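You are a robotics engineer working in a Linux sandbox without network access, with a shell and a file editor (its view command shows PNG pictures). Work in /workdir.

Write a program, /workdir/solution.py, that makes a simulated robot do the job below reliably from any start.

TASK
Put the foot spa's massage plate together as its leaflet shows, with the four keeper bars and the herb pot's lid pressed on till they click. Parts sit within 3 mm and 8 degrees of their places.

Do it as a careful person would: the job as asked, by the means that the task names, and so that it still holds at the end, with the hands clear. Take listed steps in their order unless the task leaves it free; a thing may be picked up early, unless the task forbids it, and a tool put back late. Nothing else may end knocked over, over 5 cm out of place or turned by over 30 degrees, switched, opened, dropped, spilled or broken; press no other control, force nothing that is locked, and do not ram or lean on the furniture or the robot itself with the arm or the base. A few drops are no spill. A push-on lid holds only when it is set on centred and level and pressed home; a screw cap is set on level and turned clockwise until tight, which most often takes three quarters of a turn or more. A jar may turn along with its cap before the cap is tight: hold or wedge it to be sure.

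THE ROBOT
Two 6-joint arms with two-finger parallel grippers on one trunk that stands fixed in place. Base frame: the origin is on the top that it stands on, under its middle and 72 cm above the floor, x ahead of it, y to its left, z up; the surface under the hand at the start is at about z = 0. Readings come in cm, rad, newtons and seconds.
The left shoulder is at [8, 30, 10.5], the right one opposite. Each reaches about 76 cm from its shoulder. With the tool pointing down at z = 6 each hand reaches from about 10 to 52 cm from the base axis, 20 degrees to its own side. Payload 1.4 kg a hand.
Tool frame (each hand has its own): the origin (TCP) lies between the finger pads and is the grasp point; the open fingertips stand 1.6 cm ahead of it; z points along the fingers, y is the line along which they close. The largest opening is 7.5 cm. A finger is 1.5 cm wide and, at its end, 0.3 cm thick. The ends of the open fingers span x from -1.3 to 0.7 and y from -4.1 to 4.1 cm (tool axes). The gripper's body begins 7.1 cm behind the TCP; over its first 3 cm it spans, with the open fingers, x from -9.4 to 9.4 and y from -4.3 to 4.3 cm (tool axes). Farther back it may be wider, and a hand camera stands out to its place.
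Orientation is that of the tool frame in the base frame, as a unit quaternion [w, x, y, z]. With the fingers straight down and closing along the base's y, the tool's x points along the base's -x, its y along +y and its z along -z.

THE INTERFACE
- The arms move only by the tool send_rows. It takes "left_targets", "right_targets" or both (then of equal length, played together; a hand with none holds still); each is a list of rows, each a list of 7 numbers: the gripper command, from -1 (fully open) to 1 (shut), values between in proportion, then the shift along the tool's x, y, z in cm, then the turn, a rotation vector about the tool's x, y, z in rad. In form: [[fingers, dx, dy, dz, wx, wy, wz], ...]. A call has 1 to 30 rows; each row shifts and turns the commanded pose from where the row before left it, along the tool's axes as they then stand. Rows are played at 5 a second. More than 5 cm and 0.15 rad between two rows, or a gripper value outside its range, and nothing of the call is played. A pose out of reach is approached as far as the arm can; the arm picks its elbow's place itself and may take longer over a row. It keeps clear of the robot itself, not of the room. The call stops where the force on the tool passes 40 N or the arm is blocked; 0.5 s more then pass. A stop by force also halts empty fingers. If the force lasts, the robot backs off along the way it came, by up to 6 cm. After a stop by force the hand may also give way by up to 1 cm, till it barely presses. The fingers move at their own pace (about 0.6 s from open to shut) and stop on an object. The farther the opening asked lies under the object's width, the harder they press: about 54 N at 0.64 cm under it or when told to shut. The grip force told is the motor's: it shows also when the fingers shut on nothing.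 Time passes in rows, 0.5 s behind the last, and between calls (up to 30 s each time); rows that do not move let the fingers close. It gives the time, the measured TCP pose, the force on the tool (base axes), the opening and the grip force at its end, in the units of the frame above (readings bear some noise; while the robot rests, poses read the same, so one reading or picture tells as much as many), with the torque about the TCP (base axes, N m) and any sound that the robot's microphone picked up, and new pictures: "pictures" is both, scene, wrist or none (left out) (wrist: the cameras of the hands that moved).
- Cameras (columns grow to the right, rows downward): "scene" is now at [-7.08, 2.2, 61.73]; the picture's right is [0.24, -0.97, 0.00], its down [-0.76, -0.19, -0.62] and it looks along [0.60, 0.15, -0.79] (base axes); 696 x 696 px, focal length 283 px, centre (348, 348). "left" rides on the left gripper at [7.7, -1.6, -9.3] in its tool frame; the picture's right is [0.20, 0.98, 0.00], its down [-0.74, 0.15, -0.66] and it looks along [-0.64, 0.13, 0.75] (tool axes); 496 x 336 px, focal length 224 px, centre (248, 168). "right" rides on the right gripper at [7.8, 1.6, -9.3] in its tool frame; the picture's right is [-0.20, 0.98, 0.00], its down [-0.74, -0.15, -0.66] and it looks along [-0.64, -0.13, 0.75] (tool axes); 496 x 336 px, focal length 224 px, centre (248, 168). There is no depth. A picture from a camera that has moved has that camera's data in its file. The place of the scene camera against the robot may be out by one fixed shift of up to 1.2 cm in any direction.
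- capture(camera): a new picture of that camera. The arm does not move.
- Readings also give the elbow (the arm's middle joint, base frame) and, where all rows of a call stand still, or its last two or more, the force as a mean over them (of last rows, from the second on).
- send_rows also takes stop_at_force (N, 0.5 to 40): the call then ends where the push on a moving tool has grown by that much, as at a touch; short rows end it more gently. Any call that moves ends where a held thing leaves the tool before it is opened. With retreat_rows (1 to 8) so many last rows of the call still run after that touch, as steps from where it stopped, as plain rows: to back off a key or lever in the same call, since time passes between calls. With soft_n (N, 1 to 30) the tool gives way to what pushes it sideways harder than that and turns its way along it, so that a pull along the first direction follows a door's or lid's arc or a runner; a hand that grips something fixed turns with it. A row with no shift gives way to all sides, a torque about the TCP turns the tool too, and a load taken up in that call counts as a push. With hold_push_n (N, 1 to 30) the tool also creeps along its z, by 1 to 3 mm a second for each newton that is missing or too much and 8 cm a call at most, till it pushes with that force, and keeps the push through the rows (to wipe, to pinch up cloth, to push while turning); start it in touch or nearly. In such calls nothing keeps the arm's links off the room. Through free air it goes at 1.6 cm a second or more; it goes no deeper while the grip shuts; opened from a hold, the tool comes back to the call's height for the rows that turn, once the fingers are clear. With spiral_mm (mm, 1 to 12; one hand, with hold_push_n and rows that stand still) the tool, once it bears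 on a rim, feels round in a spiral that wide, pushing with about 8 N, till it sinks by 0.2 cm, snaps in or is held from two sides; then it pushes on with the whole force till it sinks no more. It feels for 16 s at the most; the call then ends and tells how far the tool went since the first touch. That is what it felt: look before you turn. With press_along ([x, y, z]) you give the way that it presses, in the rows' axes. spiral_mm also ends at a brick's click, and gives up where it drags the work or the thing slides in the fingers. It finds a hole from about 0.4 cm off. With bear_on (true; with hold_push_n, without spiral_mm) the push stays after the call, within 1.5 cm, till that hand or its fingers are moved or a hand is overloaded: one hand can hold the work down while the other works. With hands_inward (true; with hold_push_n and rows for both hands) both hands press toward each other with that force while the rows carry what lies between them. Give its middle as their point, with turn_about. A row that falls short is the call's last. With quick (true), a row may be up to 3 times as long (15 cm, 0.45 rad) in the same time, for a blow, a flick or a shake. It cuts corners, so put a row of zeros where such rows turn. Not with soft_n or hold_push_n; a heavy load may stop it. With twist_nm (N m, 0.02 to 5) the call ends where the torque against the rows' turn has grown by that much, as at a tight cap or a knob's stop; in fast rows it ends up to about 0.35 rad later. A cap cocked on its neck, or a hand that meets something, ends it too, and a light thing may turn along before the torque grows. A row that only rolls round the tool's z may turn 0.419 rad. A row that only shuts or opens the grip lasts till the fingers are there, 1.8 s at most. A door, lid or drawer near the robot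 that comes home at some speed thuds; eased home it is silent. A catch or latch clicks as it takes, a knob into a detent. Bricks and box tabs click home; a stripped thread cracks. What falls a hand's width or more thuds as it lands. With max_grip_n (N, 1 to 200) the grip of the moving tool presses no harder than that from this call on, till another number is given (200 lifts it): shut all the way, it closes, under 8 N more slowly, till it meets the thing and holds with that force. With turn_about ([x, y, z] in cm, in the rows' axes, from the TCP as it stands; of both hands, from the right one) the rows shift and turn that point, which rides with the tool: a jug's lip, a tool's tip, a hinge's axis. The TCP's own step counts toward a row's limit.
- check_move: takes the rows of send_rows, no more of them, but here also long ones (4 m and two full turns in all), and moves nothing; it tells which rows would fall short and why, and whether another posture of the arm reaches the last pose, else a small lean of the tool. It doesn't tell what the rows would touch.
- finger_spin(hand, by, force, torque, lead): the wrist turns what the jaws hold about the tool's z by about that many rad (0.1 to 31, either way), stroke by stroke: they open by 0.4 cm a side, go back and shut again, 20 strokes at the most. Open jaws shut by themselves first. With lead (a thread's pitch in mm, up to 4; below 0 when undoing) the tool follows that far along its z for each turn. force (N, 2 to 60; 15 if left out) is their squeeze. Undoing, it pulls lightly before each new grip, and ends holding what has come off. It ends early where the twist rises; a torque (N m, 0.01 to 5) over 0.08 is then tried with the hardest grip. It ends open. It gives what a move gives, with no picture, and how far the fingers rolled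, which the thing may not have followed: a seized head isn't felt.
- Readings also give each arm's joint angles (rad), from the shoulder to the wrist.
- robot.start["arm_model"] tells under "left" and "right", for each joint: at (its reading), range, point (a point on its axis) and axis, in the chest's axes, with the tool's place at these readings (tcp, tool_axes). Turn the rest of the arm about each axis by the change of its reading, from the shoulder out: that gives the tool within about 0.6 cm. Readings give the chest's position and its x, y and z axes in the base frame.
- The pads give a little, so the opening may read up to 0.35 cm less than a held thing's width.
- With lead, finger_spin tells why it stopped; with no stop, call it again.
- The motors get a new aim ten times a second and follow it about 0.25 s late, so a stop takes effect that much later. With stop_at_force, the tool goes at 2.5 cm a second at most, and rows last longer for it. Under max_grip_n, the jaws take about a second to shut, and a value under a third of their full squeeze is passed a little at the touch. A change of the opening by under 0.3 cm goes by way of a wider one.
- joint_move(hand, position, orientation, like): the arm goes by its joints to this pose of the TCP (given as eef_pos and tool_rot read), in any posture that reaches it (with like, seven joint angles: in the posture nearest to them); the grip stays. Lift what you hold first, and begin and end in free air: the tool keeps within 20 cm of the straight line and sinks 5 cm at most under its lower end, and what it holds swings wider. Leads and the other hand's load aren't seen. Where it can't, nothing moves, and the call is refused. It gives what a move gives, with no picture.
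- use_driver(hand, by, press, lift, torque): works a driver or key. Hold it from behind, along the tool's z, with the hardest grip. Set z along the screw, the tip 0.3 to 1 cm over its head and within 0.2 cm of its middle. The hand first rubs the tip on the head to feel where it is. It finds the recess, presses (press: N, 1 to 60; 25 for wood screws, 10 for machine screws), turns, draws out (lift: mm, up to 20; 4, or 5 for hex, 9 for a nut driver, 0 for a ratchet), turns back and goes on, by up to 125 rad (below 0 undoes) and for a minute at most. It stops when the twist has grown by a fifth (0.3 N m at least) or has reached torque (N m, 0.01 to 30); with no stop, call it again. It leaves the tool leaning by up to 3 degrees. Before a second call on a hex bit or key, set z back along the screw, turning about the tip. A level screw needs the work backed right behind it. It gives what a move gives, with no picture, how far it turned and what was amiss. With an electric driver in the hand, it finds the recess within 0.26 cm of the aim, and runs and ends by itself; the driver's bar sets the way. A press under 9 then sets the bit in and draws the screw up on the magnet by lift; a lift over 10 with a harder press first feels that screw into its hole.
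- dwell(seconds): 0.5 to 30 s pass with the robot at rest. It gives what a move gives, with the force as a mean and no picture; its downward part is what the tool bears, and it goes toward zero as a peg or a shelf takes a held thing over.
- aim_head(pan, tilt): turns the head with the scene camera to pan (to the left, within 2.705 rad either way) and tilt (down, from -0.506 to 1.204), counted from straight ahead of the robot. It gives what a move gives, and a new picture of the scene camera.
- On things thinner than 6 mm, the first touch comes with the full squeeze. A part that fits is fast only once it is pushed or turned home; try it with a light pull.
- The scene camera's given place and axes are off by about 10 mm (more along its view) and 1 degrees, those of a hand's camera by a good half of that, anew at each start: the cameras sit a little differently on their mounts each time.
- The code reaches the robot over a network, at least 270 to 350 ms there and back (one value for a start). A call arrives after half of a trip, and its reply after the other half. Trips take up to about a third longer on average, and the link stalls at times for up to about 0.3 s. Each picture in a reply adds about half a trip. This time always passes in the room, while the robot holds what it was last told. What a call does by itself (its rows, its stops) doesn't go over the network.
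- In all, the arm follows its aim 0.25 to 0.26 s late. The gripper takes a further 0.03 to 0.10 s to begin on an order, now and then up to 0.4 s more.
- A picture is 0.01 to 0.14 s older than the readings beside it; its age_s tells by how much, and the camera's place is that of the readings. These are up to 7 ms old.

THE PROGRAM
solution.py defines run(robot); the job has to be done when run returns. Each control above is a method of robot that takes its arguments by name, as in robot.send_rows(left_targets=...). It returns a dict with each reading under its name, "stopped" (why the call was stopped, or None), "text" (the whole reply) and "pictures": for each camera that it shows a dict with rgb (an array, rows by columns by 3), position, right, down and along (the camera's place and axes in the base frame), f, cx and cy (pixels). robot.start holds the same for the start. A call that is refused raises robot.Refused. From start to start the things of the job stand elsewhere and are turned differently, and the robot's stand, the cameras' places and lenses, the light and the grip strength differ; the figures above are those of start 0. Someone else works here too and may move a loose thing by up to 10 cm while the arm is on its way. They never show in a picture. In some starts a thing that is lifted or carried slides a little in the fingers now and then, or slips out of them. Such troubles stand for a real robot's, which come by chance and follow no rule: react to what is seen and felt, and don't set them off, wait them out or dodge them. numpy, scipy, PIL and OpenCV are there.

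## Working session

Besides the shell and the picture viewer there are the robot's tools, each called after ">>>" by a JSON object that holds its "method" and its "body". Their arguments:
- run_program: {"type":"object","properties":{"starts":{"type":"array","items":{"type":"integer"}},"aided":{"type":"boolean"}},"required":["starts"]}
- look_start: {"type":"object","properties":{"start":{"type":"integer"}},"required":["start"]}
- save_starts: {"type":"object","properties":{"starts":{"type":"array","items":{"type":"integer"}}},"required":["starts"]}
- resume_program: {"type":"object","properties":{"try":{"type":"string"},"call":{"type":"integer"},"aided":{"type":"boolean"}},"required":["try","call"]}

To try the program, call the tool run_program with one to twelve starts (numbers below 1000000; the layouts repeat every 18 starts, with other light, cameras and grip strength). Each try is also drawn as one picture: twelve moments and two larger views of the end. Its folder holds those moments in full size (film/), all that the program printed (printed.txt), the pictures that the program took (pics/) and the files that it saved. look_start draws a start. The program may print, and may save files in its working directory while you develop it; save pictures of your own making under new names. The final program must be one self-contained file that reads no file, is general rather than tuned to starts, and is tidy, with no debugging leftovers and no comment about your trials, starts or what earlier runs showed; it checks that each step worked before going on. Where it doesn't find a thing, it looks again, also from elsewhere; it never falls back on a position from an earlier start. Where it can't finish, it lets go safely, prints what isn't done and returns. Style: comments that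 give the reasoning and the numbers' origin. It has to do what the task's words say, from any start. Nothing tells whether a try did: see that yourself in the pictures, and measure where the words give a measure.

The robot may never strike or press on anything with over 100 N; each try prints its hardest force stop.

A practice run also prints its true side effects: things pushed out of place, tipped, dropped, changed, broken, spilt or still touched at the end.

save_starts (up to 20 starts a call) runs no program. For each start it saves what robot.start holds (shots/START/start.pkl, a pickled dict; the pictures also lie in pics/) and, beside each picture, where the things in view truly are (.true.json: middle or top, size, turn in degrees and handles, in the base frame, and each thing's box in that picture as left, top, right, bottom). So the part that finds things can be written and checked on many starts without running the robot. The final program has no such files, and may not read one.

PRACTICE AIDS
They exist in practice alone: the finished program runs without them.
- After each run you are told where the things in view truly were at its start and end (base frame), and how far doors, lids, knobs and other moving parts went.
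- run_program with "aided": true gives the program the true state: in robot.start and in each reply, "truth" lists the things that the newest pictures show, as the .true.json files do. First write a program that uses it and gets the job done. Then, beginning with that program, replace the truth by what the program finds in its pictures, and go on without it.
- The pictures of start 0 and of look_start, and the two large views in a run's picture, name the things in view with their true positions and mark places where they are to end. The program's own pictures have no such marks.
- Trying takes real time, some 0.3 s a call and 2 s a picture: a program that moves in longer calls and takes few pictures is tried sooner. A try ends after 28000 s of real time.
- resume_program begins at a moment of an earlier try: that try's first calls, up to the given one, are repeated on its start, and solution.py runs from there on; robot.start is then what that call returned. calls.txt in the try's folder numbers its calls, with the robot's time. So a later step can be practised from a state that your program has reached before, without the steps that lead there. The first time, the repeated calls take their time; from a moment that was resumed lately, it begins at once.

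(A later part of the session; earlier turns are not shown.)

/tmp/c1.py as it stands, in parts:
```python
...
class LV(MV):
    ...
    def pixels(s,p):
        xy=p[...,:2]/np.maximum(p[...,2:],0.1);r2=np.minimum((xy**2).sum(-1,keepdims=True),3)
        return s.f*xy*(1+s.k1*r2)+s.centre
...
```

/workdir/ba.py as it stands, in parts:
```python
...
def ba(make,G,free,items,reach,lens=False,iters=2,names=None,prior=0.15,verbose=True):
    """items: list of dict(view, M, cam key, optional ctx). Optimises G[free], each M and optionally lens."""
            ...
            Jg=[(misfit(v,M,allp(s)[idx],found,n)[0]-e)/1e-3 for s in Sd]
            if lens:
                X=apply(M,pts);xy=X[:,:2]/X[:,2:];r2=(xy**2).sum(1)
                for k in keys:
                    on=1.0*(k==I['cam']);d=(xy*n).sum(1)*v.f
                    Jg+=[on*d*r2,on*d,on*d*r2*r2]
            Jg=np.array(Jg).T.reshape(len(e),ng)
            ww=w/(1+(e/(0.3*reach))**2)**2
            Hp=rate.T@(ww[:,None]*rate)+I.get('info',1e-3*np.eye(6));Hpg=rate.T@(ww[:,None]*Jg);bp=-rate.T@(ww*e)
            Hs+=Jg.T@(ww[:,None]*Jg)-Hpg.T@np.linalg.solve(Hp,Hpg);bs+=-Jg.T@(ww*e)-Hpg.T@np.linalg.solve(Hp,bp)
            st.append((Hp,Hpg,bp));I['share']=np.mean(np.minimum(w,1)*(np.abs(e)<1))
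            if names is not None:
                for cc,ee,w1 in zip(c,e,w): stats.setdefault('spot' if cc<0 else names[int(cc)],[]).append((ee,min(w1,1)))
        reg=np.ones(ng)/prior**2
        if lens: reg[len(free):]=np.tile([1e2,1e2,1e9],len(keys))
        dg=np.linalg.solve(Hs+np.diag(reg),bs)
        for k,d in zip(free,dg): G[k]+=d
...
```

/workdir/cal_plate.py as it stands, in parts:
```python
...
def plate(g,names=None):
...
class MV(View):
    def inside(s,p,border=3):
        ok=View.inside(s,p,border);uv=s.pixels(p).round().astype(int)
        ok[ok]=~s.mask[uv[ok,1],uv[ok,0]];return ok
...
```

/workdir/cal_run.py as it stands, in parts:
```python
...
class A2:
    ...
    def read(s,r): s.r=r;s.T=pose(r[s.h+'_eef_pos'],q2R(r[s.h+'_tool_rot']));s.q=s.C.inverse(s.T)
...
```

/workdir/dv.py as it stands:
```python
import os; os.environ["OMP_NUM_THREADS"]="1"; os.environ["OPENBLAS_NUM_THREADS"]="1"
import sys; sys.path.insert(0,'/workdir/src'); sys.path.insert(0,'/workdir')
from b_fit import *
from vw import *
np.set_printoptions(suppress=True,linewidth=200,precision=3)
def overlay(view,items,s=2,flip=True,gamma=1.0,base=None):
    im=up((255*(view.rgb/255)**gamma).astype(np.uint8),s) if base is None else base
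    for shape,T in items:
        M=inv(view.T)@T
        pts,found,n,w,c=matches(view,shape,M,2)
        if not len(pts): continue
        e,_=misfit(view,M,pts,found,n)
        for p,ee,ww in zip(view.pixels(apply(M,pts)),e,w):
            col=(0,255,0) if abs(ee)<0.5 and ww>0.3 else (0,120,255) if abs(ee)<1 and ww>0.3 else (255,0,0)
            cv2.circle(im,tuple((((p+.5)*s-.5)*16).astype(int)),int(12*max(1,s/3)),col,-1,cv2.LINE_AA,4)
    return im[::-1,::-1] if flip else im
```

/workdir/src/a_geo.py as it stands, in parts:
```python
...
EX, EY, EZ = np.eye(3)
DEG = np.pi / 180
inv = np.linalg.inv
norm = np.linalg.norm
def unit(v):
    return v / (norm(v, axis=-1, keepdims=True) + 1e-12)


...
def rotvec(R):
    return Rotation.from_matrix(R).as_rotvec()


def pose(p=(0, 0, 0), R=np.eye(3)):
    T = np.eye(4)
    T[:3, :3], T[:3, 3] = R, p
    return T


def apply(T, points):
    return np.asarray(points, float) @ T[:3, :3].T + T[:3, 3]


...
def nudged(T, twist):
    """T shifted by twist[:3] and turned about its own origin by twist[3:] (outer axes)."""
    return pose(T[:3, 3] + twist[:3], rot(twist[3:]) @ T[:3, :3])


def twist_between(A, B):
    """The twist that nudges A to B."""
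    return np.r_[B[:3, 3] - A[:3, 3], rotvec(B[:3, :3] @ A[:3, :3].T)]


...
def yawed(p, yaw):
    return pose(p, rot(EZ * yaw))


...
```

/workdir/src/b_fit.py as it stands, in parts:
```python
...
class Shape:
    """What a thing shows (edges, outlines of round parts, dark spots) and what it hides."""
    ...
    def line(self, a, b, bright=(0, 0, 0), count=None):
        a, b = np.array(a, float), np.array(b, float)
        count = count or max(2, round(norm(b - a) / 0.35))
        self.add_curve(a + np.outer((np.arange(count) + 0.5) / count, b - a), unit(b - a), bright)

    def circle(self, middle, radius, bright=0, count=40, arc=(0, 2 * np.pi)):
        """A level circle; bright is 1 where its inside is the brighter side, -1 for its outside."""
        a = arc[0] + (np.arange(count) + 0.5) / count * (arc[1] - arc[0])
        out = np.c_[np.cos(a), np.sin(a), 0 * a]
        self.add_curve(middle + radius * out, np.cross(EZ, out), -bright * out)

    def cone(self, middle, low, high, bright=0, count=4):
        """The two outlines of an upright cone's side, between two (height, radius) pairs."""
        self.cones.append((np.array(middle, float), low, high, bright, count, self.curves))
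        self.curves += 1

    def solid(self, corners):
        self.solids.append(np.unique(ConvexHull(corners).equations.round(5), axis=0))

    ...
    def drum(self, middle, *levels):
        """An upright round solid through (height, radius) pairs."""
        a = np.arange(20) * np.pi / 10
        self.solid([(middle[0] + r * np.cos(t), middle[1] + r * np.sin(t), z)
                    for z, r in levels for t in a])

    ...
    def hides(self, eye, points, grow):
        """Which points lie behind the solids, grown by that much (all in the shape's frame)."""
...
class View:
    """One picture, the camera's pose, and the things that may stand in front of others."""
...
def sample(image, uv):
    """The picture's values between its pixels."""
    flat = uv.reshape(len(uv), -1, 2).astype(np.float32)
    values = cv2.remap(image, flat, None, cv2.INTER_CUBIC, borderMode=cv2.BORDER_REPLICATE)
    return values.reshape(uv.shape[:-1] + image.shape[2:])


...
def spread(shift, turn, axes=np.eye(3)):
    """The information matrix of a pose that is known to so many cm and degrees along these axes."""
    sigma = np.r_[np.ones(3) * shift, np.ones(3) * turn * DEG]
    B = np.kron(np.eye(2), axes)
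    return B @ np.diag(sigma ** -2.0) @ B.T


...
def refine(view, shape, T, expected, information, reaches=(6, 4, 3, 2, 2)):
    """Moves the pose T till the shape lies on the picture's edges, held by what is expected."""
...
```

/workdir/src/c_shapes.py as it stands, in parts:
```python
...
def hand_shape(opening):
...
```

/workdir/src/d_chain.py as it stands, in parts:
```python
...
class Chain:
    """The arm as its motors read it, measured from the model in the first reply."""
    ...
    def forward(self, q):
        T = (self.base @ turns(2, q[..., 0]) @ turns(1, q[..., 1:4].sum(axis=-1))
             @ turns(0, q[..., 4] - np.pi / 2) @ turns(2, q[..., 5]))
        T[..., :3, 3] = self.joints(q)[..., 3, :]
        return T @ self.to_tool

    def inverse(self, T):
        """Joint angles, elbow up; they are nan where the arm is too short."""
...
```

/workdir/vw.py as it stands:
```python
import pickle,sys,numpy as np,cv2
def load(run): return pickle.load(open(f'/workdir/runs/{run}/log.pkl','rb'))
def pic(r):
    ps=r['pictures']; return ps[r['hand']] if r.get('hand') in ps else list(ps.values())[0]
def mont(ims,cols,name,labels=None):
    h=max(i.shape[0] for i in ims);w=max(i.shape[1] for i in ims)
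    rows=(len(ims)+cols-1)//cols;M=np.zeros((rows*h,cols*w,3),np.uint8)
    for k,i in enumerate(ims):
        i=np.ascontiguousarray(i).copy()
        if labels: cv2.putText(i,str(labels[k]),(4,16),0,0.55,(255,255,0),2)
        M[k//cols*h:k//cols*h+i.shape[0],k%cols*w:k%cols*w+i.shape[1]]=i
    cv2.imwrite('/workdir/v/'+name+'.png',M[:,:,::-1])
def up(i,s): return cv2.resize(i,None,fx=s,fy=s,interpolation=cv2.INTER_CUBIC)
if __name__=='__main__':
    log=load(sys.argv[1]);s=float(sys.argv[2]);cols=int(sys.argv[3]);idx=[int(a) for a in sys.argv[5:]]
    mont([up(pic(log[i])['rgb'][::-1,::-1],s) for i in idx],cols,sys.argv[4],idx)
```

```bash
cd /workdir; cat > em3.py <<'E'
from dv import *; from d_chain import *
st=pickle.load(open('runs/009_start3/start.pkl','rb'))
sets={}
for run in ('009_start3','009_start21','009_start39','009_start12'):
    F=pickle.load(open(f'runs/{run}/fix.pkl','rb'))
    for h in F: sets.setdefault((h,run.endswith('12')),[]).extend([(d[1],d[2],run) for d in F[h][1] if d[3].count>300])
for (h,k),D in sets.items():
    C=Chain(st,h);q=np.array([d[0] for d in D]);T=np.array([d[1] for d in D]);T0=C.forward(q);n=len(q)
    e=np.array([twist_between(a,b) for a,b in zip(T0,T)])
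    Jm=np.stack([np.array([twist_between(a,b) for a,b in zip(T0,C.forward(q+1e-5*d))])/1e-5 for d in np.eye(6)],2)
    R=T0[:,:3,:3];I=np.tile(np.eye(3),(n,1,1));p=T0[:,:3,3]-C.base[:3,3]
    sk=lambda v:np.stack([np.cross(a,v) for a in np.eye(3)],2)
    runs=sorted({d[2] for d in D});perrun=np.concatenate([R*np.array([d[2]==r for d in D])[:,None,None] for r in runs],2)
    def fit(name,A,y,sc,show=False):
        A=np.concatenate(A,2).reshape(n*3,-1);c=np.linalg.solve(A.T@A+1e-5*np.eye(A.shape[1]),A.T@y.ravel());r=(y.ravel()-A@c).reshape(n,3)*sc
        print(f'   {name:22s}',r.std(0),(c*sc).round(2) if show else '');return r
    print(h,k)
    Jv,Jw=Jm[:,:3],Jm[:,3:];w=e[:,3:];d=e[:,:3]
    fit('rot tool',[R],w,57.3);fit('rot base',[I],w,57.3);fit('rot both',[I,R],w,57.3,1);fit('rot joints',[Jw[:,:,[0,3,4,5]]],w,57.3,1);fit('rot joints+both',[Jw[:,:,3:5],I,R],w,57.3,1)
    fit('rot j+both+run',[Jw[:,:,3:5],I,perrun],w,57.3);fit('rot j+both+scale',[Jw[:,:,3:5],I,perrun,Jw*q[:,None]],w,57.3,1)
    fit('pos const',[I],d,1);fit('pos joints',[Jv/57.3],d,1,1);fit('pos joints+both',[Jv/57.3,I,R],d,1,1);fit('pos j+base+run',[Jv/57.3,I,perrun,sk(p)[:,:,:2]/57.3],d,1,1);fit('pos +scale',[Jv/57.3,I,perrun,Jv*q[:,None]/57.3],d,1)
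E
python3 em3.py
```

```text
left False
   rot tool               [1.625 1.545 0.831] 
   rot base               [1.124 1.336 0.364] 
   rot both               [0.971 1.069 0.368] [ 3.43  1.68  0.26  0.04  0.39 -4.23]
   rot joints             [0.268 0.262 0.331] [-0.1   3.95 -1.63 -3.95]
   rot joints+both        [0.202 0.224 0.313] [ 4.06 -1.1   0.58 -0.61 -0.52  0.05  0.03 -4.65]
   rot j+both+run         [0.185 0.169 0.184] 
   rot j+both+scale       [0.122 0.133 0.165] [ 5.38  0.25  0.31 -0.83 -0.49 -0.18  0.17 -4.98  0.12 -0.04 -4.57  0.24 -0.04 -4.38  0.09 -0.09 -0.28 -0.57 -0.92 -0.05]
   pos const              [0.375 0.48  0.327] 
   pos joints             [0.199 0.399 0.23 ] [ 0.77  0.46  0.88  1.06 -1.75 -3.31]
   pos joints+both        [0.068 0.084 0.145] [-0.32  0.39  0.13  3.81 -0.76 -0.02  1.48  0.29 -0.38  0.01 -0.32 -0.23]
   pos j+base+run         [0.06  0.077 0.044] [-0.48  0.23  0.2   3.68 -1.22 -0.08  1.5   0.36 -0.46 -0.   -0.36 -0.18  0.01 -0.33 -0.23  0.03 -0.31 -0.22  0.56 -0.5 ]
   pos +scale             [0.062 0.077 0.13 ] 
right False
   rot tool               [0.66  0.8   0.393] 
   rot base               [0.574 0.631 0.443] 
   rot both               [0.566 0.608 0.38 ] [ 1.11  0.44  0.51 -0.32  0.14  0.52]
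   rot joints             [0.286 0.226 0.226] [-0.9   0.   -2.02 -0.32]
   rot joints+both        [0.213 0.182 0.208] [ 0.24 -2.46 -0.44 -0.61 -0.65 -0.1   0.09  0.16]
   rot j+both+run         [0.2   0.145 0.172] 
   rot j+both+scale       [0.133 0.106 0.16 ] [ 1.96 -1.05 -0.22 -0.83 -0.53 -0.11  0.12  0.08 -0.06  0.23  0.34 -0.1  -0.03  0.25 -0.05 -0.26 -0.48 -0.63 -0.84 -0.05]
   pos const              [0.128 0.114 0.201] 
   pos joints             [0.139 0.123 0.132] [-0.59  0.29 -0.3   1.1  -1.77 -0.34]
   pos joints+both        [0.057 0.073 0.115] [-0.43  0.46  0.05 -0.21 -2.03 -0.   -0.17 -0.33 -0.03  0.05 -0.01 -0.22]
   pos j+base+run         [0.05  0.067 0.042] [-0.47  0.39  0.13 -0.34 -2.17  0.   -0.16 -0.41 -0.06  0.05 -0.   -0.19  0.03  0.01 -0.15  0.06  0.02 -0.2  -0.48 -0.37]
   pos +scale             [0.054 0.07  0.11 ] 
left True
   rot tool               [0.308 0.23  0.213] 
   rot base               [0.362 0.248 0.252] 
   rot both               [0.182 0.187 0.167] [ 0.15 -0.68  0.01  0.16  0.13 -1.56]
   rot joints             [0.3   0.171 0.223] [ 0.43 -0.34 -0.18 -0.97]
   rot joints+both        [0.161 0.138 0.148] [-0.2   0.59  0.66 -0.84  0.18  0.1   0.16 -1.59]
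   rot j+both+run         [0.161 0.138 0.148] 
   rot j+both+scale       [0.115 0.11  0.125] [ 0.62  1.65  0.4  -1.06  0.18  0.1   0.18 -1.64  0.11  0.08 -0.15 -0.32 -0.72 -0.04]
   pos const              [0.118 0.099 0.18 ] 
   pos joints             [0.113 0.134 0.155] [-0.27  0.38 -0.4   0.91 -0.05 -1.3 ]
   pos joints+both        [0.079 0.066 0.125] [ 0.02  0.92  0.18 -1.05 -0.05 -0.01 -0.52  0.15  0.37  0.03 -0.1  -0.13]
   pos j+base+run         [0.058 0.06  0.042] [ 0.12  0.54  0.33 -1.12  0.2  -0.01 -0.41  0.17  0.04  0.04 -0.12 -0.18  0.64 -0.73]
   pos +scale             [0.071 0.067 0.122] 
right True
   rot tool               [0.867 0.427 0.309] 
   rot base               [1.014 0.709 0.433] 
   rot both               [0.719 0.244 0.205] [-0.32  1.35 -0.19 -0.3   0.18  3.77]
   rot joints             [0.264 0.219 0.179] [-0.53  1.56 -0.81  3.59]
   rot joints+both        [0.184 0.162 0.185] [ 1.92 -1.11 -0.25 -0.56 -0.33 -0.15 -0.09  3.92]
   rot j+both+run         [0.184 0.162 0.185] 
   rot j+both+scale       [0.125 0.116 0.164] [ 5.46 -0.01 -0.06 -0.69 -0.26 -0.14 -0.09  3.93 -0.06 -1.08 -1.36 -0.84 -0.66 -0.01]
   pos const              [0.209 0.315 0.214] 
   pos joints             [0.135 0.179 0.104] [-1.21  0.19  0.41  0.78 -0.86  3.12]
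   pos joints+both        [0.045 0.068 0.094] [-0.42  0.21  0.21  1.47 -1.09  0.02  0.56 -0.31 -0.3   0.02  0.28 -0.27]
   pos j+base+run         [0.04  0.065 0.042] [-0.46  0.13  0.33  1.33 -1.17  0.02  0.6  -0.36 -0.3   0.01  0.29 -0.25 -0.43 -0.36]
   pos +scale             [0.052 0.062 0.089] 
```

```bash
cd /workdir; cat > src/e_body.py <<'E'
from c_shapes import *
from d_chain import *


class Body(Chain):
    """The arm as it truly stands: the chain with its errors, learnt from sightings of the plate."""

    # Spreads of: the base's pose, the joints' zeros, their give per rad, and the tool's pose.
    # Together they make up the centimetre and the 2 to 6 degrees by which the readings are off.
    SPREAD = np.r_[1.5, 1.5, 0.7, DEG * np.r_[0.7, 0.7, 1, 0.8, 0.7, 0.7, 2.5, 1.5, 3], [0.6 * DEG] * 6,
                   [0.25] * 3, [0.3 * DEG] * 3]
    MIDDLE = np.array([0, 0.5, 1.4, 1.1, np.pi / 2, 0])     # a usual working posture
    SCATTER = np.r_[[0.08] * 3, [0.2 * DEG] * 3]            # what the model leaves unexplained

    def __init__(self, start, side):
        super().__init__(start, side)
        self.errors = np.zeros(len(self.SPREAD))
        self.sightings = []              # (joint angles, the tool's true pose, how far to trust it)

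    def true_pose(self, q, errors=None):
        e = self.errors if errors is None else errors
        T = self.forward(q + e[6:12] + e[12:18] * (q - self.MIDDLE))
        return nudged(self.base, e[:6]) @ inv(self.base) @ T @ nudged(np.eye(4), e[18:])

    def angles_for(self, T):
        """The readings at which the tool truly has the pose T."""
        e = self.errors
        q = self.inverse(self.base @ inv(nudged(self.base, e[:6])) @ T @ inv(nudged(np.eye(4), e[18:])))
        return (q - e[6:12] + e[12:18] * self.MIDDLE) / (1 + e[12:18])

    def learn(self, q, T, trust):
        self.sightings = self.sightings[-60:] + [(q, T, trust)]
        angles, poses, trusts = map(np.array, zip(*self.sightings))

        def misses(errors):
            found = self.true_pose(angles, errors)
            turn = rotvec(poses[:, :3, :3] @ found[:, :3, :3].transpose(0, 2, 1))
            return np.c_[poses[:, :3, 3] - found[:, :3, 3], turn] / self.SCATTER

        for _ in range(2):
            miss = misses(self.errors)
            weight = np.sqrt(trusts / (1 + (miss ** 2).mean(axis=1) / 9))[:, None]
            rate = np.stack([((misses(self.errors + 1e-4 * step) - miss) * weight).ravel() / 1e-4
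                             for step in np.diag(self.SPREAD)], axis=1)
            self.errors -= self.SPREAD * np.linalg.solve(rate.T @ rate + np.eye(len(self.SPREAD)),
                                                         rate.T @ (miss * weight).ravel() + self.errors / self.SPREAD)
E
cat > views.py <<'E'
from dv import *; from e_body import *; from kin import q2R
def setup(run):
    """true views for all wrist pictures of a 009 run"""
    log=load(run);st=pickle.load(open(f'runs/{run}/start.pkl','rb'));F=pickle.load(open(f'runs/{run}/fix.pkl','rb'));out={}
    P=pose((40.3 if run.endswith('12') else 45.3,-4,.9))
    for h in F:
        B=Body(st,h);X,D=F[h];pe=[]
        for i,q,T,f,tag in D:
            pe.append(norm(twist_between(B.true_pose(q),T)[:3]));B.learn(q,T,min(1,f.count/400))
        fx={d[0]:d[2] for d in D if d[3].count>250}
        if __name__=='__main__': print(h,np.round(pe,2))
        for i,r in enumerate(log):
            if r.get('pictures') and r['hand']==h:
                q=B.inverse(pose(r[h+'_eef_pos'],q2R(r[h+'_tool_rot'])));T=fx.get(i,B.true_pose(q))
                v=View(pic(r),T@X,[(hand_shape(round(r[h+'_gripper_width'],1)),inv(X),.15)]);v.tool=T;v.r=r;v.X=X;v.P=P;out[i]=v
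    return out
def rect(v,o,a,b,na,nb,s=50):
    u,w=np.meshgrid(np.arange(-na*s,na*s)/s,np.arange(-nb*s,nb*s)/s);X=o+u[...,None]*a+w[...,None]*b
    im=np.clip(sample(v.rgb,v.pixels(apply(inv(v.T),X))),0,255);im=(255*(im/255)**.7).astype(np.uint8)
    for k in range(-int(na),int(na)+1):
        for j in range(-int(nb),int(nb)+1): cv2.circle(im,(int((k+na)*s),int((j+nb)*s)),2,(255,255,0),-1)
    return im
if __name__=='__main__':
    ims=[]
    for run in ('009_start21','009_start12'):
        V=setup(run);idx=[i for i in V if V[i].r['tag']=='roller']
        for k,x,y in ((0,-5.9,22.5),(3,.1,22.5),(6,6.1,22.5),(9,-5.9,-22.5),(12,.1,-22.5),(15,6.1,-22.5))[:3 if run.endswith('21') else 6]:
            v=V[idx[k]];c=v.P[:3,3]+[x,y,1.7];d=unit((c-v.T[:3,3])*[1,0,1]);ims.append(rect(v,c,-EY,-np.cross(d,EY),5,2.5,60))
    mont(ims,3,'a')
E
time python3 views.py
```

```text
left [0.94 0.51 0.09 0.03 0.19 0.17 0.17 0.05 0.23 0.09 0.12 0.09 0.09 0.09 0.1  0.06 0.15 0.11 0.08 0.11 0.1  0.13 0.08 0.19 0.12 0.06 0.1  0.07 0.17 0.16 0.13 0.18 0.22 0.13 0.17]
right [0.31 0.19 0.2  0.27 0.14 0.05 0.07 0.14 0.06 0.08 0.13 0.17 0.06 0.09 0.12 0.1  0.1  0.13 0.13 0.05 0.11 0.08 0.03 0.13 0.08 0.04 0.02 0.12 0.17 0.09 0.08 0.1  0.18 0.14 0.1 ]
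left [0.26 0.22 0.11 0.18 0.21 0.07 0.2  0.08 0.16 0.07 0.09 0.09 0.11 0.1  0.19 0.16 0.06 0.06 0.14 0.05 0.04 0.18 0.22 0.06 0.15 0.17 0.1  0.06 0.15 0.14 0.05 0.04 0.19 0.1  0.09]
right [0.29 0.2  0.26 0.15 0.06 0.3  0.14 0.09 0.11 0.1  0.06 0.16 0.07 0.1  0.07 0.06 0.1  0.2  0.13 0.08 0.06 0.05 0.03 0.13 0.08 0.07 0.05 0.11 0.12 0.13 0.14 0.08 0.16 0.16 0.13]
real	0m6.803s
user	0m5.248s
sys	0m1.426s
```

View /workdir/v/a.png

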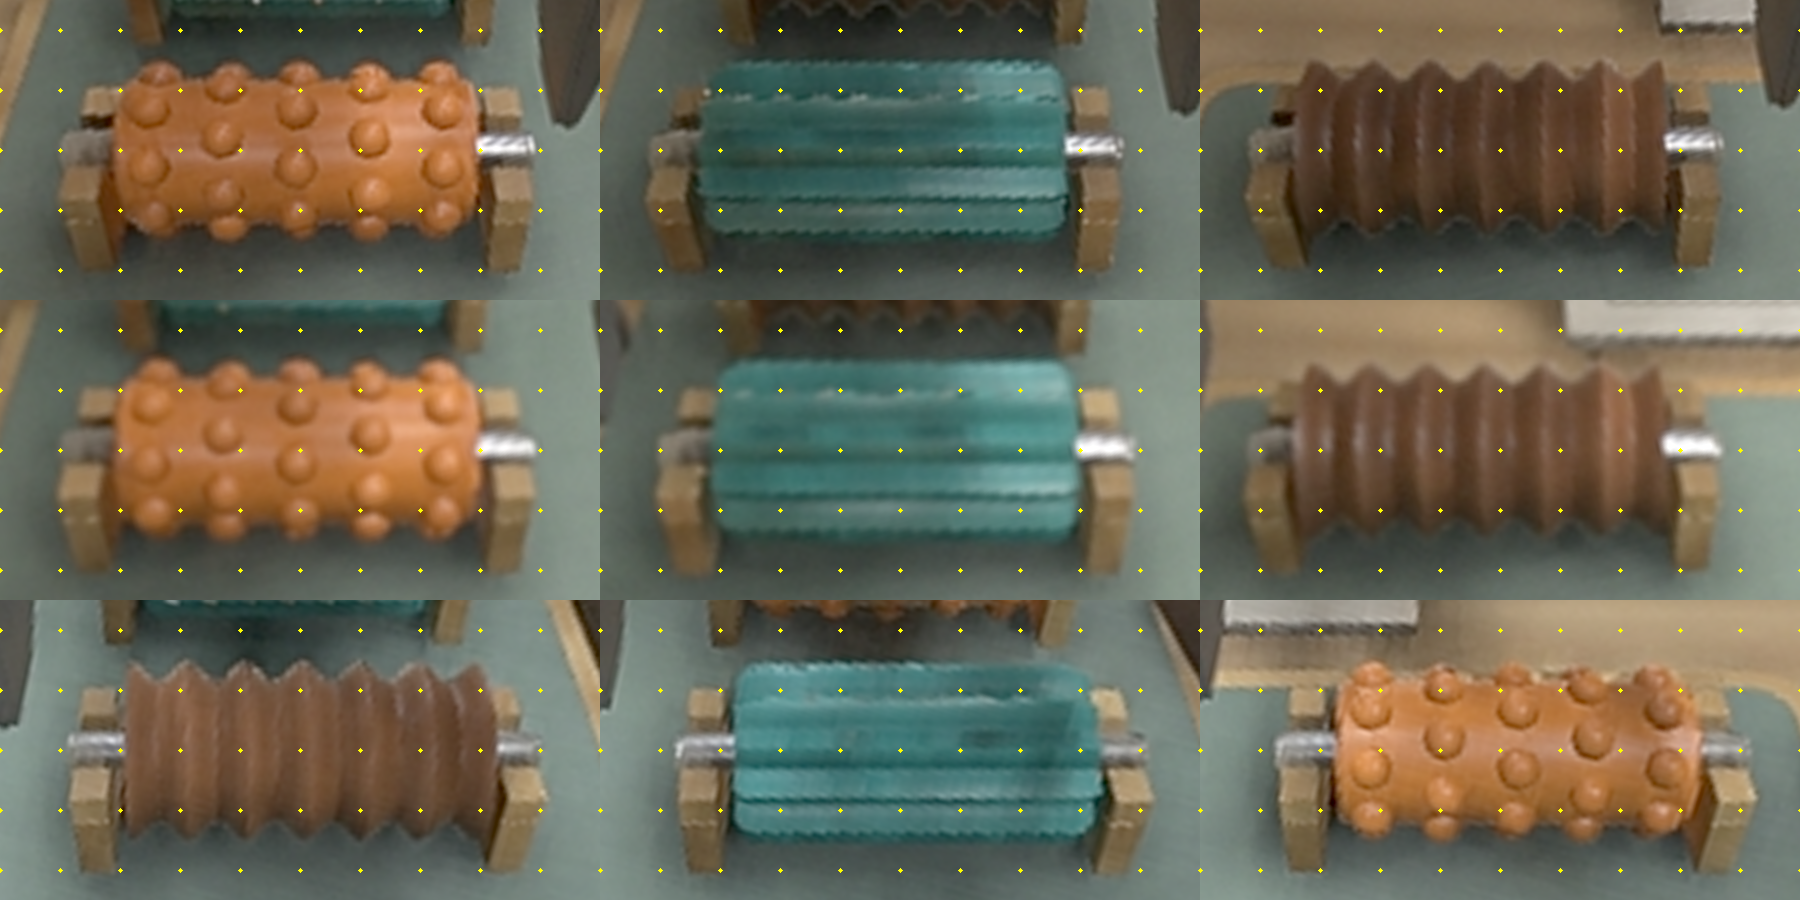

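```bash
cd /workdir; cat >> views.py <<'E'
def setup5():
    log=load('005_start3');st=pickle.load(open(f'runs/009_start3/start.pkl','rb'));F=pickle.load(open(f'runs/009_start3/fix.pkl','rb'));out={};P=pose((45.3,-4,.9))
    for h in F:
        B=Body(st,h);X,D=F[h]
        for i,q,T,f,tag in D: B.learn(q,T,min(1,f.count/400))
        for i,r in enumerate(log):
            if r.get('pictures') and r['hand']==h and h+'_eef_pos' in r:
                T=B.true_pose(B.inverse(pose(r[h+'_eef_pos'],q2R(r[h+'_tool_rot']))))
                v=View(pic(r),T@X,[(hand_shape(round(r[h+'_gripper_width'],1)),inv(X),.15)]);v.tool=T;v.r=r;v.X=X;v.P=P;out[i]=v
    return out
E
python3 - <<'E'
from views import *
Vs={r:setup(r) for r in ('009_start3','009_start21','009_start39','009_start12')};Vs['5']=setup5()
for V in Vs.values():
    for v in V.values(): v.screens=[]
pickle.dump({r:{i:(v.T,v.X,v.tool,v.P) for i,v in V.items()} for r,V in Vs.items()},open('views.pkl','wb'))
ims=[]
for name,c3,c12 in (('pot',(32,-23,2.3),(19.2,4.2,2.3)),('pum',(31.2,10.9,2.6),None),('lid',(12.1,-10.4,.8),(28.8,-24,1.7))):
    L=[]
    for r,V in Vs.items():
        c=c12 if r.endswith('12') else c3
        if c is None: continue
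        for i,v in V.items():
            X=apply(inv(v.T),[c]);
            if r=='5' and i>(10 if name=='pum' else 38 if name=='lid' else 99): continue
            if v.inside(X,35)[0] and not hand_shape(7.5).hides(v.X[:3,3],apply(inv(v.tool),[c]),1.5)[0]: L.append((X[0,2],r,i,v,np.array(c)))
    L.sort(key=lambda a:a[0]);print(name,[(round(a[0]),a[1],a[2]) for a in L[:14]])
    for _,r,i,v,c in L[:4]:
        d=unit(c-v.T[:3,3]);a=unit(np.cross(d,EZ));ims.append(rect(v,c,a,np.cross(d,a),3,3,75))
mont(ims,4,'a')
E
```

```text
pot [(12, '009_start39', 116), (12, '009_start3', 115), (13, '009_start21', 116), (15, '009_start12', 100), (15, '009_start21', 141), (17, '009_start39', 88), (17, '009_start12', 14), (19, '009_start3', 96), (19, '009_start21', 88), (21, '009_start3', 11), (21, '009_start39', 97), (22, '009_start39', 113), (22, '009_start21', 113), (22, '009_start12', 29)]
pum [(12, '009_start39', 32), (12, '009_start21', 32), (14, '009_start39', 17), (14, '009_start21', 24), (14, '009_start3', 32), (15, '5', 9), (16, '5', 6), (16, '009_start3', 103), (16, '009_start39', 22), (17, '5', 7), (17, '5', 8), (17, '009_start3', 16), (17, '009_start3', 22), (18, '009_start21', 22)]
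lid [(13, '009_start12', 135), (13, '009_start12', 116), (13, '009_start12', 115), (13, '5', 38), (14, '009_start12', 141), (14, '009_start39', 28), (15, '009_start21', 17), (16, '5', 37), (17, '009_start12', 92), (17, '009_start21', 104), (17, '009_start12', 112), (19, '009_start12', 88), (20, '009_start39', 101), (20, '009_start3', 13)]
```

View /workdir/v/a.png

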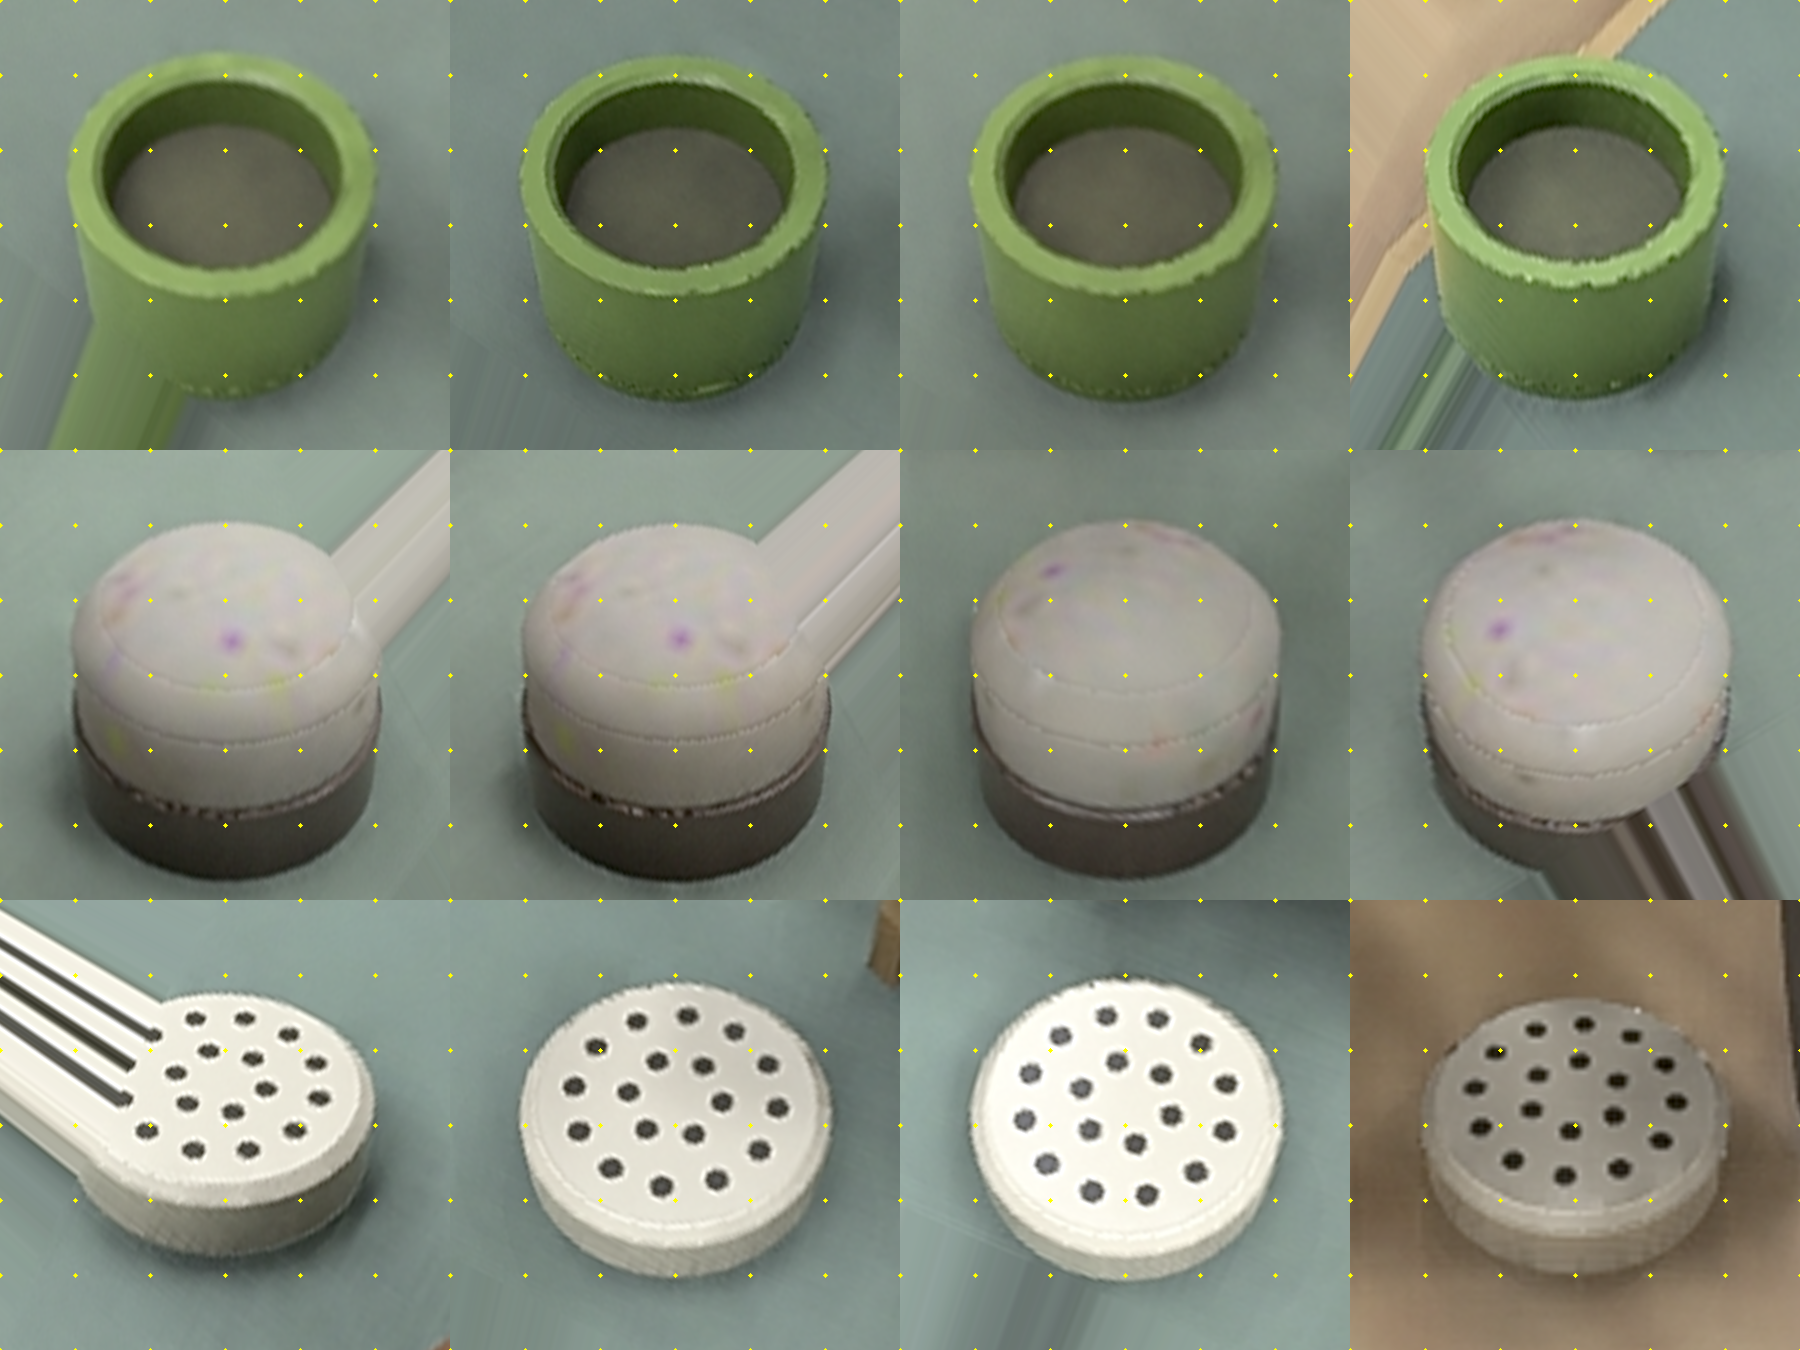

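```bash
cd /workdir; python3 - <<'E'
s=open('ba.py').read()
s=s.replace("bp=-rate.T@(ww*e)","bp=-rate.T@(ww*e)+(I['info']@twist_between(M,I['M0']) if 'M0' in I else 0)")
open('ba.py','w').write(s)
E
cat > cal_parts.py <<'E'
from ba import *; from c_shapes import *
from types import SimpleNamespace as NS
VV=pickle.load(open('views.pkl','rb'));logs={r:load(r if r!='5' else '005_start3') for r in VV}
def getview(r,i):
    T,X,tool,P=VV[r][i];rr=logs[r][i];v=View(pic(rr),T,[(hand_shape(round(rr[rr['hand']+'_gripper_width'],1)),inv(X),.15)]);v.tool=tool;v.X=X;v.P=P;v.r=rr;return v
def namer(s,names):
    def N(n):
        if names is not None:
            while len(names)<s.curves: names.append(n)
    return N
def pot(g,names=None):
    g=NS(**g);s=Shape();N=namer(s,names)
    s.circle((0,0,g.zt),g.ro,1);N('top');s.circle((0,0,g.zi),g.ri,-1);N('inner');s.circle((0,0,g.zf),g.rf);N('fill');s.circle((0,0,g.zb),g.rb);N('bottom');s.cone((0,0),(-1.1,g.rs),(1.2,g.rs),count=8);N('side')
    s.drum((0,0),(g.zb-.05,g.rb),(g.zf,g.rb))
    for a in np.arange(12)*np.pi/6: s.solid([(r*np.cos(a+b),r*np.sin(a+b),z) for r in (1.6,1.88) for b in (0,np.pi/6) for z in (0,g.zt-.02)])
    return s
def pum(g,names=None):
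    g=NS(**g);s=Shape();N=namer(s,names)
    s.circle((0,0,g.zb),g.rb,count=60);N('bottom');s.circle((0,0,g.zm),g.rm,count=60);N('mid');s.cone((0,0),(-1.6,g.rs),(-.4,g.rs),count=6);N('side');s.cone((0,0),(0,g.r1),(1,g.r1),count=3);N('stone')
    s.cone((0,0),(1.1,g.r2),(1.65,g.r3),count=2);N('bevel');s.circle((0,0,g.zt),g.rt,count=24);N('top')
    s.drum((0,0),(g.zb,g.rb),(g.zm-.1,g.rb));s.drum((0,0),(g.zm,1.9),(1.1,1.9),(g.zt,g.rt));return s
def lid(g,names=None):
    g=NS(**g);s=Shape();N=namer(s,names)
    s.circle((0,0,g.zt),g.rt);N('top');s.circle((0,0,g.zm),g.rm);N('mid');s.circle((0,0,g.zb),g.rb);N('bottom');s.cone((0,0),(-.1,g.rs),(.55,g.rs),count=3);N('side')
    s.drum((0,0),(g.zb,g.rb),(g.zm,g.rm),(g.zt,g.rt))
    s.spots=np.array([(r*np.cos(a),r*np.sin(a),g.zd,.14) for r,n,p in ((g.r1,6,0),(g.r2,12,g.ph)) for a in p+np.arange(n)*2*np.pi/n]);return s
def bar(g,names=None):
    g=NS(**g);s=Shape();N=namer(s,names)
    for z,nm in ((g.zt,'t'),(g.zb,'b')):
        for k in (-1,1): s.line((-7.1,k*g.w,z),(7.1,k*g.w,z),count=28)
        N('long'+nm)
        for k in (-1,1): s.line((k*g.L,-.3,z),(k*g.L,.3,z),count=3)
        N('end'+nm)
    s.solid([(a*x,b*y,z) for a in (-1,1) for b in (-1,1) for x,y in ((g.L,.3),(g.L-.3,g.w)) for z in (g.zb,g.zt)])
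    s.spots=np.array([(k*g.xh,0,g.zh,.28) for k in (-1,1)]);return s
def roller(g,names=None):
    g=NS(**g);s=Shape();N=namer(s,names)
    for k in (-1,1):
        s.cone((0,0),*sorted([(k*3.0,g.rp),(k*3.75,g.rp)]),count=4);N('pin');s.circle((0,0,k*g.zp),g.re,count=12);N('pinend');s.circle((0,0,k*g.zr),g.rr,count=12);N('root')
        s.circle((0,0,k*g.ze),g.r,count=36);N('end')
    if 'rc' in vars(g):
        for k in range(-2,3): s.circle((0,0,k*g.pitch),g.rc,count=24);s.drum((0,0),(k*g.pitch-.47,1.2),(k*g.pitch,g.rc),(k*g.pitch+.47,1.2))
        N('crest')
        for k in (-1,1): s.drum((0,0),(k*(g.ze-.47),1.2),(k*g.ze,g.r))
    else: s.cone((0,0),(-2.5,g.rs),(2.5,g.rs),count=16);N('side');s.drum((0,0),(-g.ze,g.r),(-2.6,g.rs),(2.6,g.rs),(g.ze,g.r))
    s.drum((0,0),(-g.zp,g.re),(g.zp,g.re));return s
def gather(poses,shape,maxd=24,yaws=(0,),ok=lambda r,i:True,n=40,sig=(.12,.4)):
    items=[]
    for r in VV:
        for i,(T,X,tool,P) in VV[r].items():
            for Q in poses(r):
                M=inv(T)@Q
                if ok(r,i) and 5<M[2,3]<maxd and abs(M[0,3])<M[2,3]*.95 and -.6*M[2,3]<M[1,3]<.45*M[2,3]: items.append((M[2,3],r,i,Q))
    out=[]
    for _,r,i,Q in sorted(items,key=lambda a:a[0]):
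        v=getview(r,i);info=spread(sig[0],[sig[1],sig[1],sig[1] if len(yaws)==1 else 40],Q[:3,:3])
        fs=[refine(v,shape,Q@yawed((0,0,0),y*DEG),Q,info,(4,3,2)) for y in yaws];f=max(fs,key=lambda f:f.share)
        if f.count<30 or f.share<.35: continue
        B=np.kron(np.eye(2),inv(v.T)[:3,:3]);out.append(dict(view=v,M=inv(v.T)@f.T,M0=inv(v.T)@Q,info=B@info@B.T*.1,cam=0,key=(r,i)))
        if len(out)>=n: break
    return out
def go(name,make,G,free,poses,**kw):
    items=gather(poses,make(G),**kw);names=[];make(G,names);print('==',name,len(items))
    G=ba(make,G,free,items,3,verbose=False,prior=.1);G=ba(make,G,free,items,2,iters=3,names=names,prior=.1);ims=[]
    for I in items[:12:3]:
        v=I['view'];im=overlay(v,[(make(G),v.T@I['M'])],4,flip=False,gamma=.7);u,w=(v.pixels(I['M'][:3,3])*4).astype(int);im=np.pad(im,((250,250),(250,250),(0,0)));ims.append(im[w+30:w+470,u+30:u+470][::-1,::-1])
    return ims
if __name__=='__main__':
    k12=lambda r:r.endswith('12');ims=[]
    if sys.argv[1]=='a':
        G=dict(zt=1.4,ro=1.9,zi=1.3,ri=1.5,zf=.4,rf=1.48,zb=-1.27,rb=1.9,rs=1.9)
        ims+=go('pot',pot,G,list(G),lambda r:[pose((19.2,4.2,2.3) if k12(r) else (32,-23,2.3))])
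        G=dict(zb=-1.68,rb=2.0,zm=-.3,rm=1.95,rs=2.0,r1=1.95,r2=1.93,r3=1.6,zt=1.7,rt=1.55)
        ims+=go('pum',pum,G,list(G),lambda r:[] if k12(r) else [pose((31.2,10.9,2.6))],ok=lambda r,i:r!='5' or i<12)
        G=dict(zt=.8,rt=1.83,zm=.62,rm=2.0,zb=-.2,rb=2.0,rs=2.0,zd=.8,r1=.62,r2=1.3,ph=.1)
        ims+=go('lid',lid,G,list(G),lambda r:[pose((28.8,-24,1.7) if k12(r) else (12.1,-10.4,.8))],ok=lambda r,i:r!='5' or i<39,yaws=range(0,60,8))
        G=dict(zt=.55,zb=-.55,w=.6,L=7.5,xh=2.5,zh=.55)
        ims+=go('bar',bar,G,list(G),lambda r:[yawed(p,(y+90)*DEG) for p,y in ([((11.4,-8.3,.55),-152),((26.5,15.5,1.45),-2),((10.6,15.6,.55),-164)] if k12(r) else [((23.4,-.7,1.45),55),((11.1,5.2,.55),-172),((25.5,15.5,1.45),2)])],ok=lambda r,i:r!='5' or i<24)
    else:
        base=dict(rp=.3,zp=3.9,re=.28,zr=2.85,rr=.3,ze=2.85)
        for name,G,at in (('brown',dict(base,r=1.47,rc=1.48,pitch=.96),((6.1,22.5),(-5.9,-22.5))),('orange',dict(base,r=1.2,rs=1.26),((-5.9,22.5),(6.1,-22.5))),('teal',dict(base,r=1.3,rs=1.45),((.1,22.5),(.1,-22.5)))):
            ims+=go(name,roller,G,list(G),lambda r:[pose(np.array([40.3 if k12(r) else 45.3,-4,2.6])+[x,y,0],rot(EX*np.pi/2)) for x,y in at],ok=lambda r,i:r!='5' and logs[r][i]['tag'] in('roller','plate','pre'),n=50)
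    mont(ims,4,sys.argv[1])
E
python3 cal_parts.py a | grep -v '^share\|^ [0-9]' > /tmp/o1 & python3 cal_parts.py b | grep -v '^share\|^ [0-9]' > /tmp/o2; wait; cat /tmp/o1 /tmp/o2
```

```text
== pot 40
{'zt': 1.328, 'ro': 1.884, 'zi': 1.254, 'ri': 1.481, 'zf': 0.396, 'rf': 1.412, 'zb': -1.369, 'rb': 1.87, 'rs': 1.861}
   top        n=1425 w=0.94 good=0.93 bias=-0.01 sd=0.30
   inner      n=1461 w=1.00 good=0.99 bias=-0.00 sd=0.38
   fill       n=695 w=0.98 good=0.95 bias=-0.04 sd=0.38
   bottom     n=823 w=1.00 good=1.00 bias=0.00 sd=0.28
   side       n=581 w=1.00 good=0.98 bias=0.06 sd=0.44
== pum 40
{'zb': -1.705, 'rb': 2.088, 'zm': -0.293, 'rm': 1.992, 'rs': 2.091, 'r1': 1.986, 'r2': 1.803, 'r3': 1.354, 'zt': 1.443, 'rt': 1.548}
   bottom     n=1081 w=1.00 good=1.00 bias=0.01 sd=0.15
   mid        n=1171 w=0.98 good=0.97 bias=0.06 sd=0.40
   top        n=751 w=0.64 good=0.69 bias=-0.20 sd=0.66
   side       n=406 w=1.00 good=1.00 bias=0.02 sd=0.27
   stone      n=197 w=0.98 good=0.98 bias=-0.02 sd=0.45
   bevel      n=60 w=0.85 good=0.85 bias=0.06 sd=0.37
== lid 24
{'zt': 0.773, 'rt': 1.813, 'zm': 0.562, 'rm': 1.987, 'zb': -0.293, 'rb': 1.993, 'rs': 1.983, 'zd': 0.776, 'r1': 0.6, 'r2': 1.297, 'ph': -0.0}
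   top        n=889 w=0.94 good=0.91 bias=0.11 sd=0.52
   mid        n=826 w=1.00 good=0.99 bias=-0.02 sd=0.24
   bottom     n=475 w=0.95 good=0.95 bias=-0.05 sd=0.40
   side       n=136 w=0.99 good=0.97 bias=-0.05 sd=0.38
   spot       n=800 w=0.99 good=0.99 bias=-0.00 sd=0.09
== bar 40
{'zt': 0.439, 'zb': -0.606, 'w': 0.599, 'L': 7.49, 'xh': 2.495, 'zh': 0.474}
   longt      n=1987 w=0.96 good=0.98 bias=-0.01 sd=0.27
   endt       n=166 w=0.97 good=0.97 bias=-0.04 sd=0.25
   longb      n=993 w=0.98 good=0.99 bias=0.00 sd=0.29
   spot       n=152 w=0.99 good=0.98 bias=0.04 sd=0.22
   endb       n=67 w=1.00 good=1.00 bias=0.10 sd=0.26
== brown 50
{'rp': 0.318, 'zp': 3.898, 're': 0.29, 'zr': 2.848, 'rr': 0.31, 'ze': 2.861, 'r': 1.465, 'rc': 1.471, 'pitch': 0.954}
   end        n=2425 w=0.90 good=0.88 bias=-0.00 sd=0.57
   pinend     n=708 w=0.89 good=0.85 bias=-0.09 sd=0.62
   root       n=363 w=0.84 good=0.75 bias=-0.02 sd=0.63
   crest      n=3279 w=0.94 good=0.92 bias=0.02 sd=0.56
   pin        n=430 w=0.95 good=0.91 bias=-0.13 sd=0.51
== orange 50
{'rp': 0.309, 'zp': 3.88, 're': 0.289, 'zr': 2.812, 'rr': 0.304, 'ze': 2.841, 'r': 1.185, 'rs': 1.254}
   pinend     n=775 w=0.87 good=0.80 bias=0.01 sd=0.61
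   root       n=369 w=0.84 good=0.67 bias=0.03 sd=0.69
   end        n=2215 w=0.88 good=0.82 bias=-0.03 sd=0.63
   pin        n=468 w=0.92 good=0.84 bias=-0.06 sd=0.63
   side       n=1510 w=0.91 good=0.79 bias=-0.01 sd=0.75
== teal 50
{'rp': 0.32, 'zp': 3.896, 're': 0.297, 'zr': 2.841, 'rr': 0.309, 'ze': 2.856, 'r': 1.291, 'rs': 1.466}
   pinend     n=653 w=0.76 good=0.73 bias=-0.00 sd=0.66
   root       n=333 w=0.78 good=0.72 bias=0.01 sd=0.65
   end        n=1854 w=0.72 good=0.66 bias=-0.08 sd=0.72
   pin        n=432 w=0.90 good=0.81 bias=0.07 sd=0.61
   side       n=1417 w=0.93 good=0.92 bias=-0.01 sd=0.42
```

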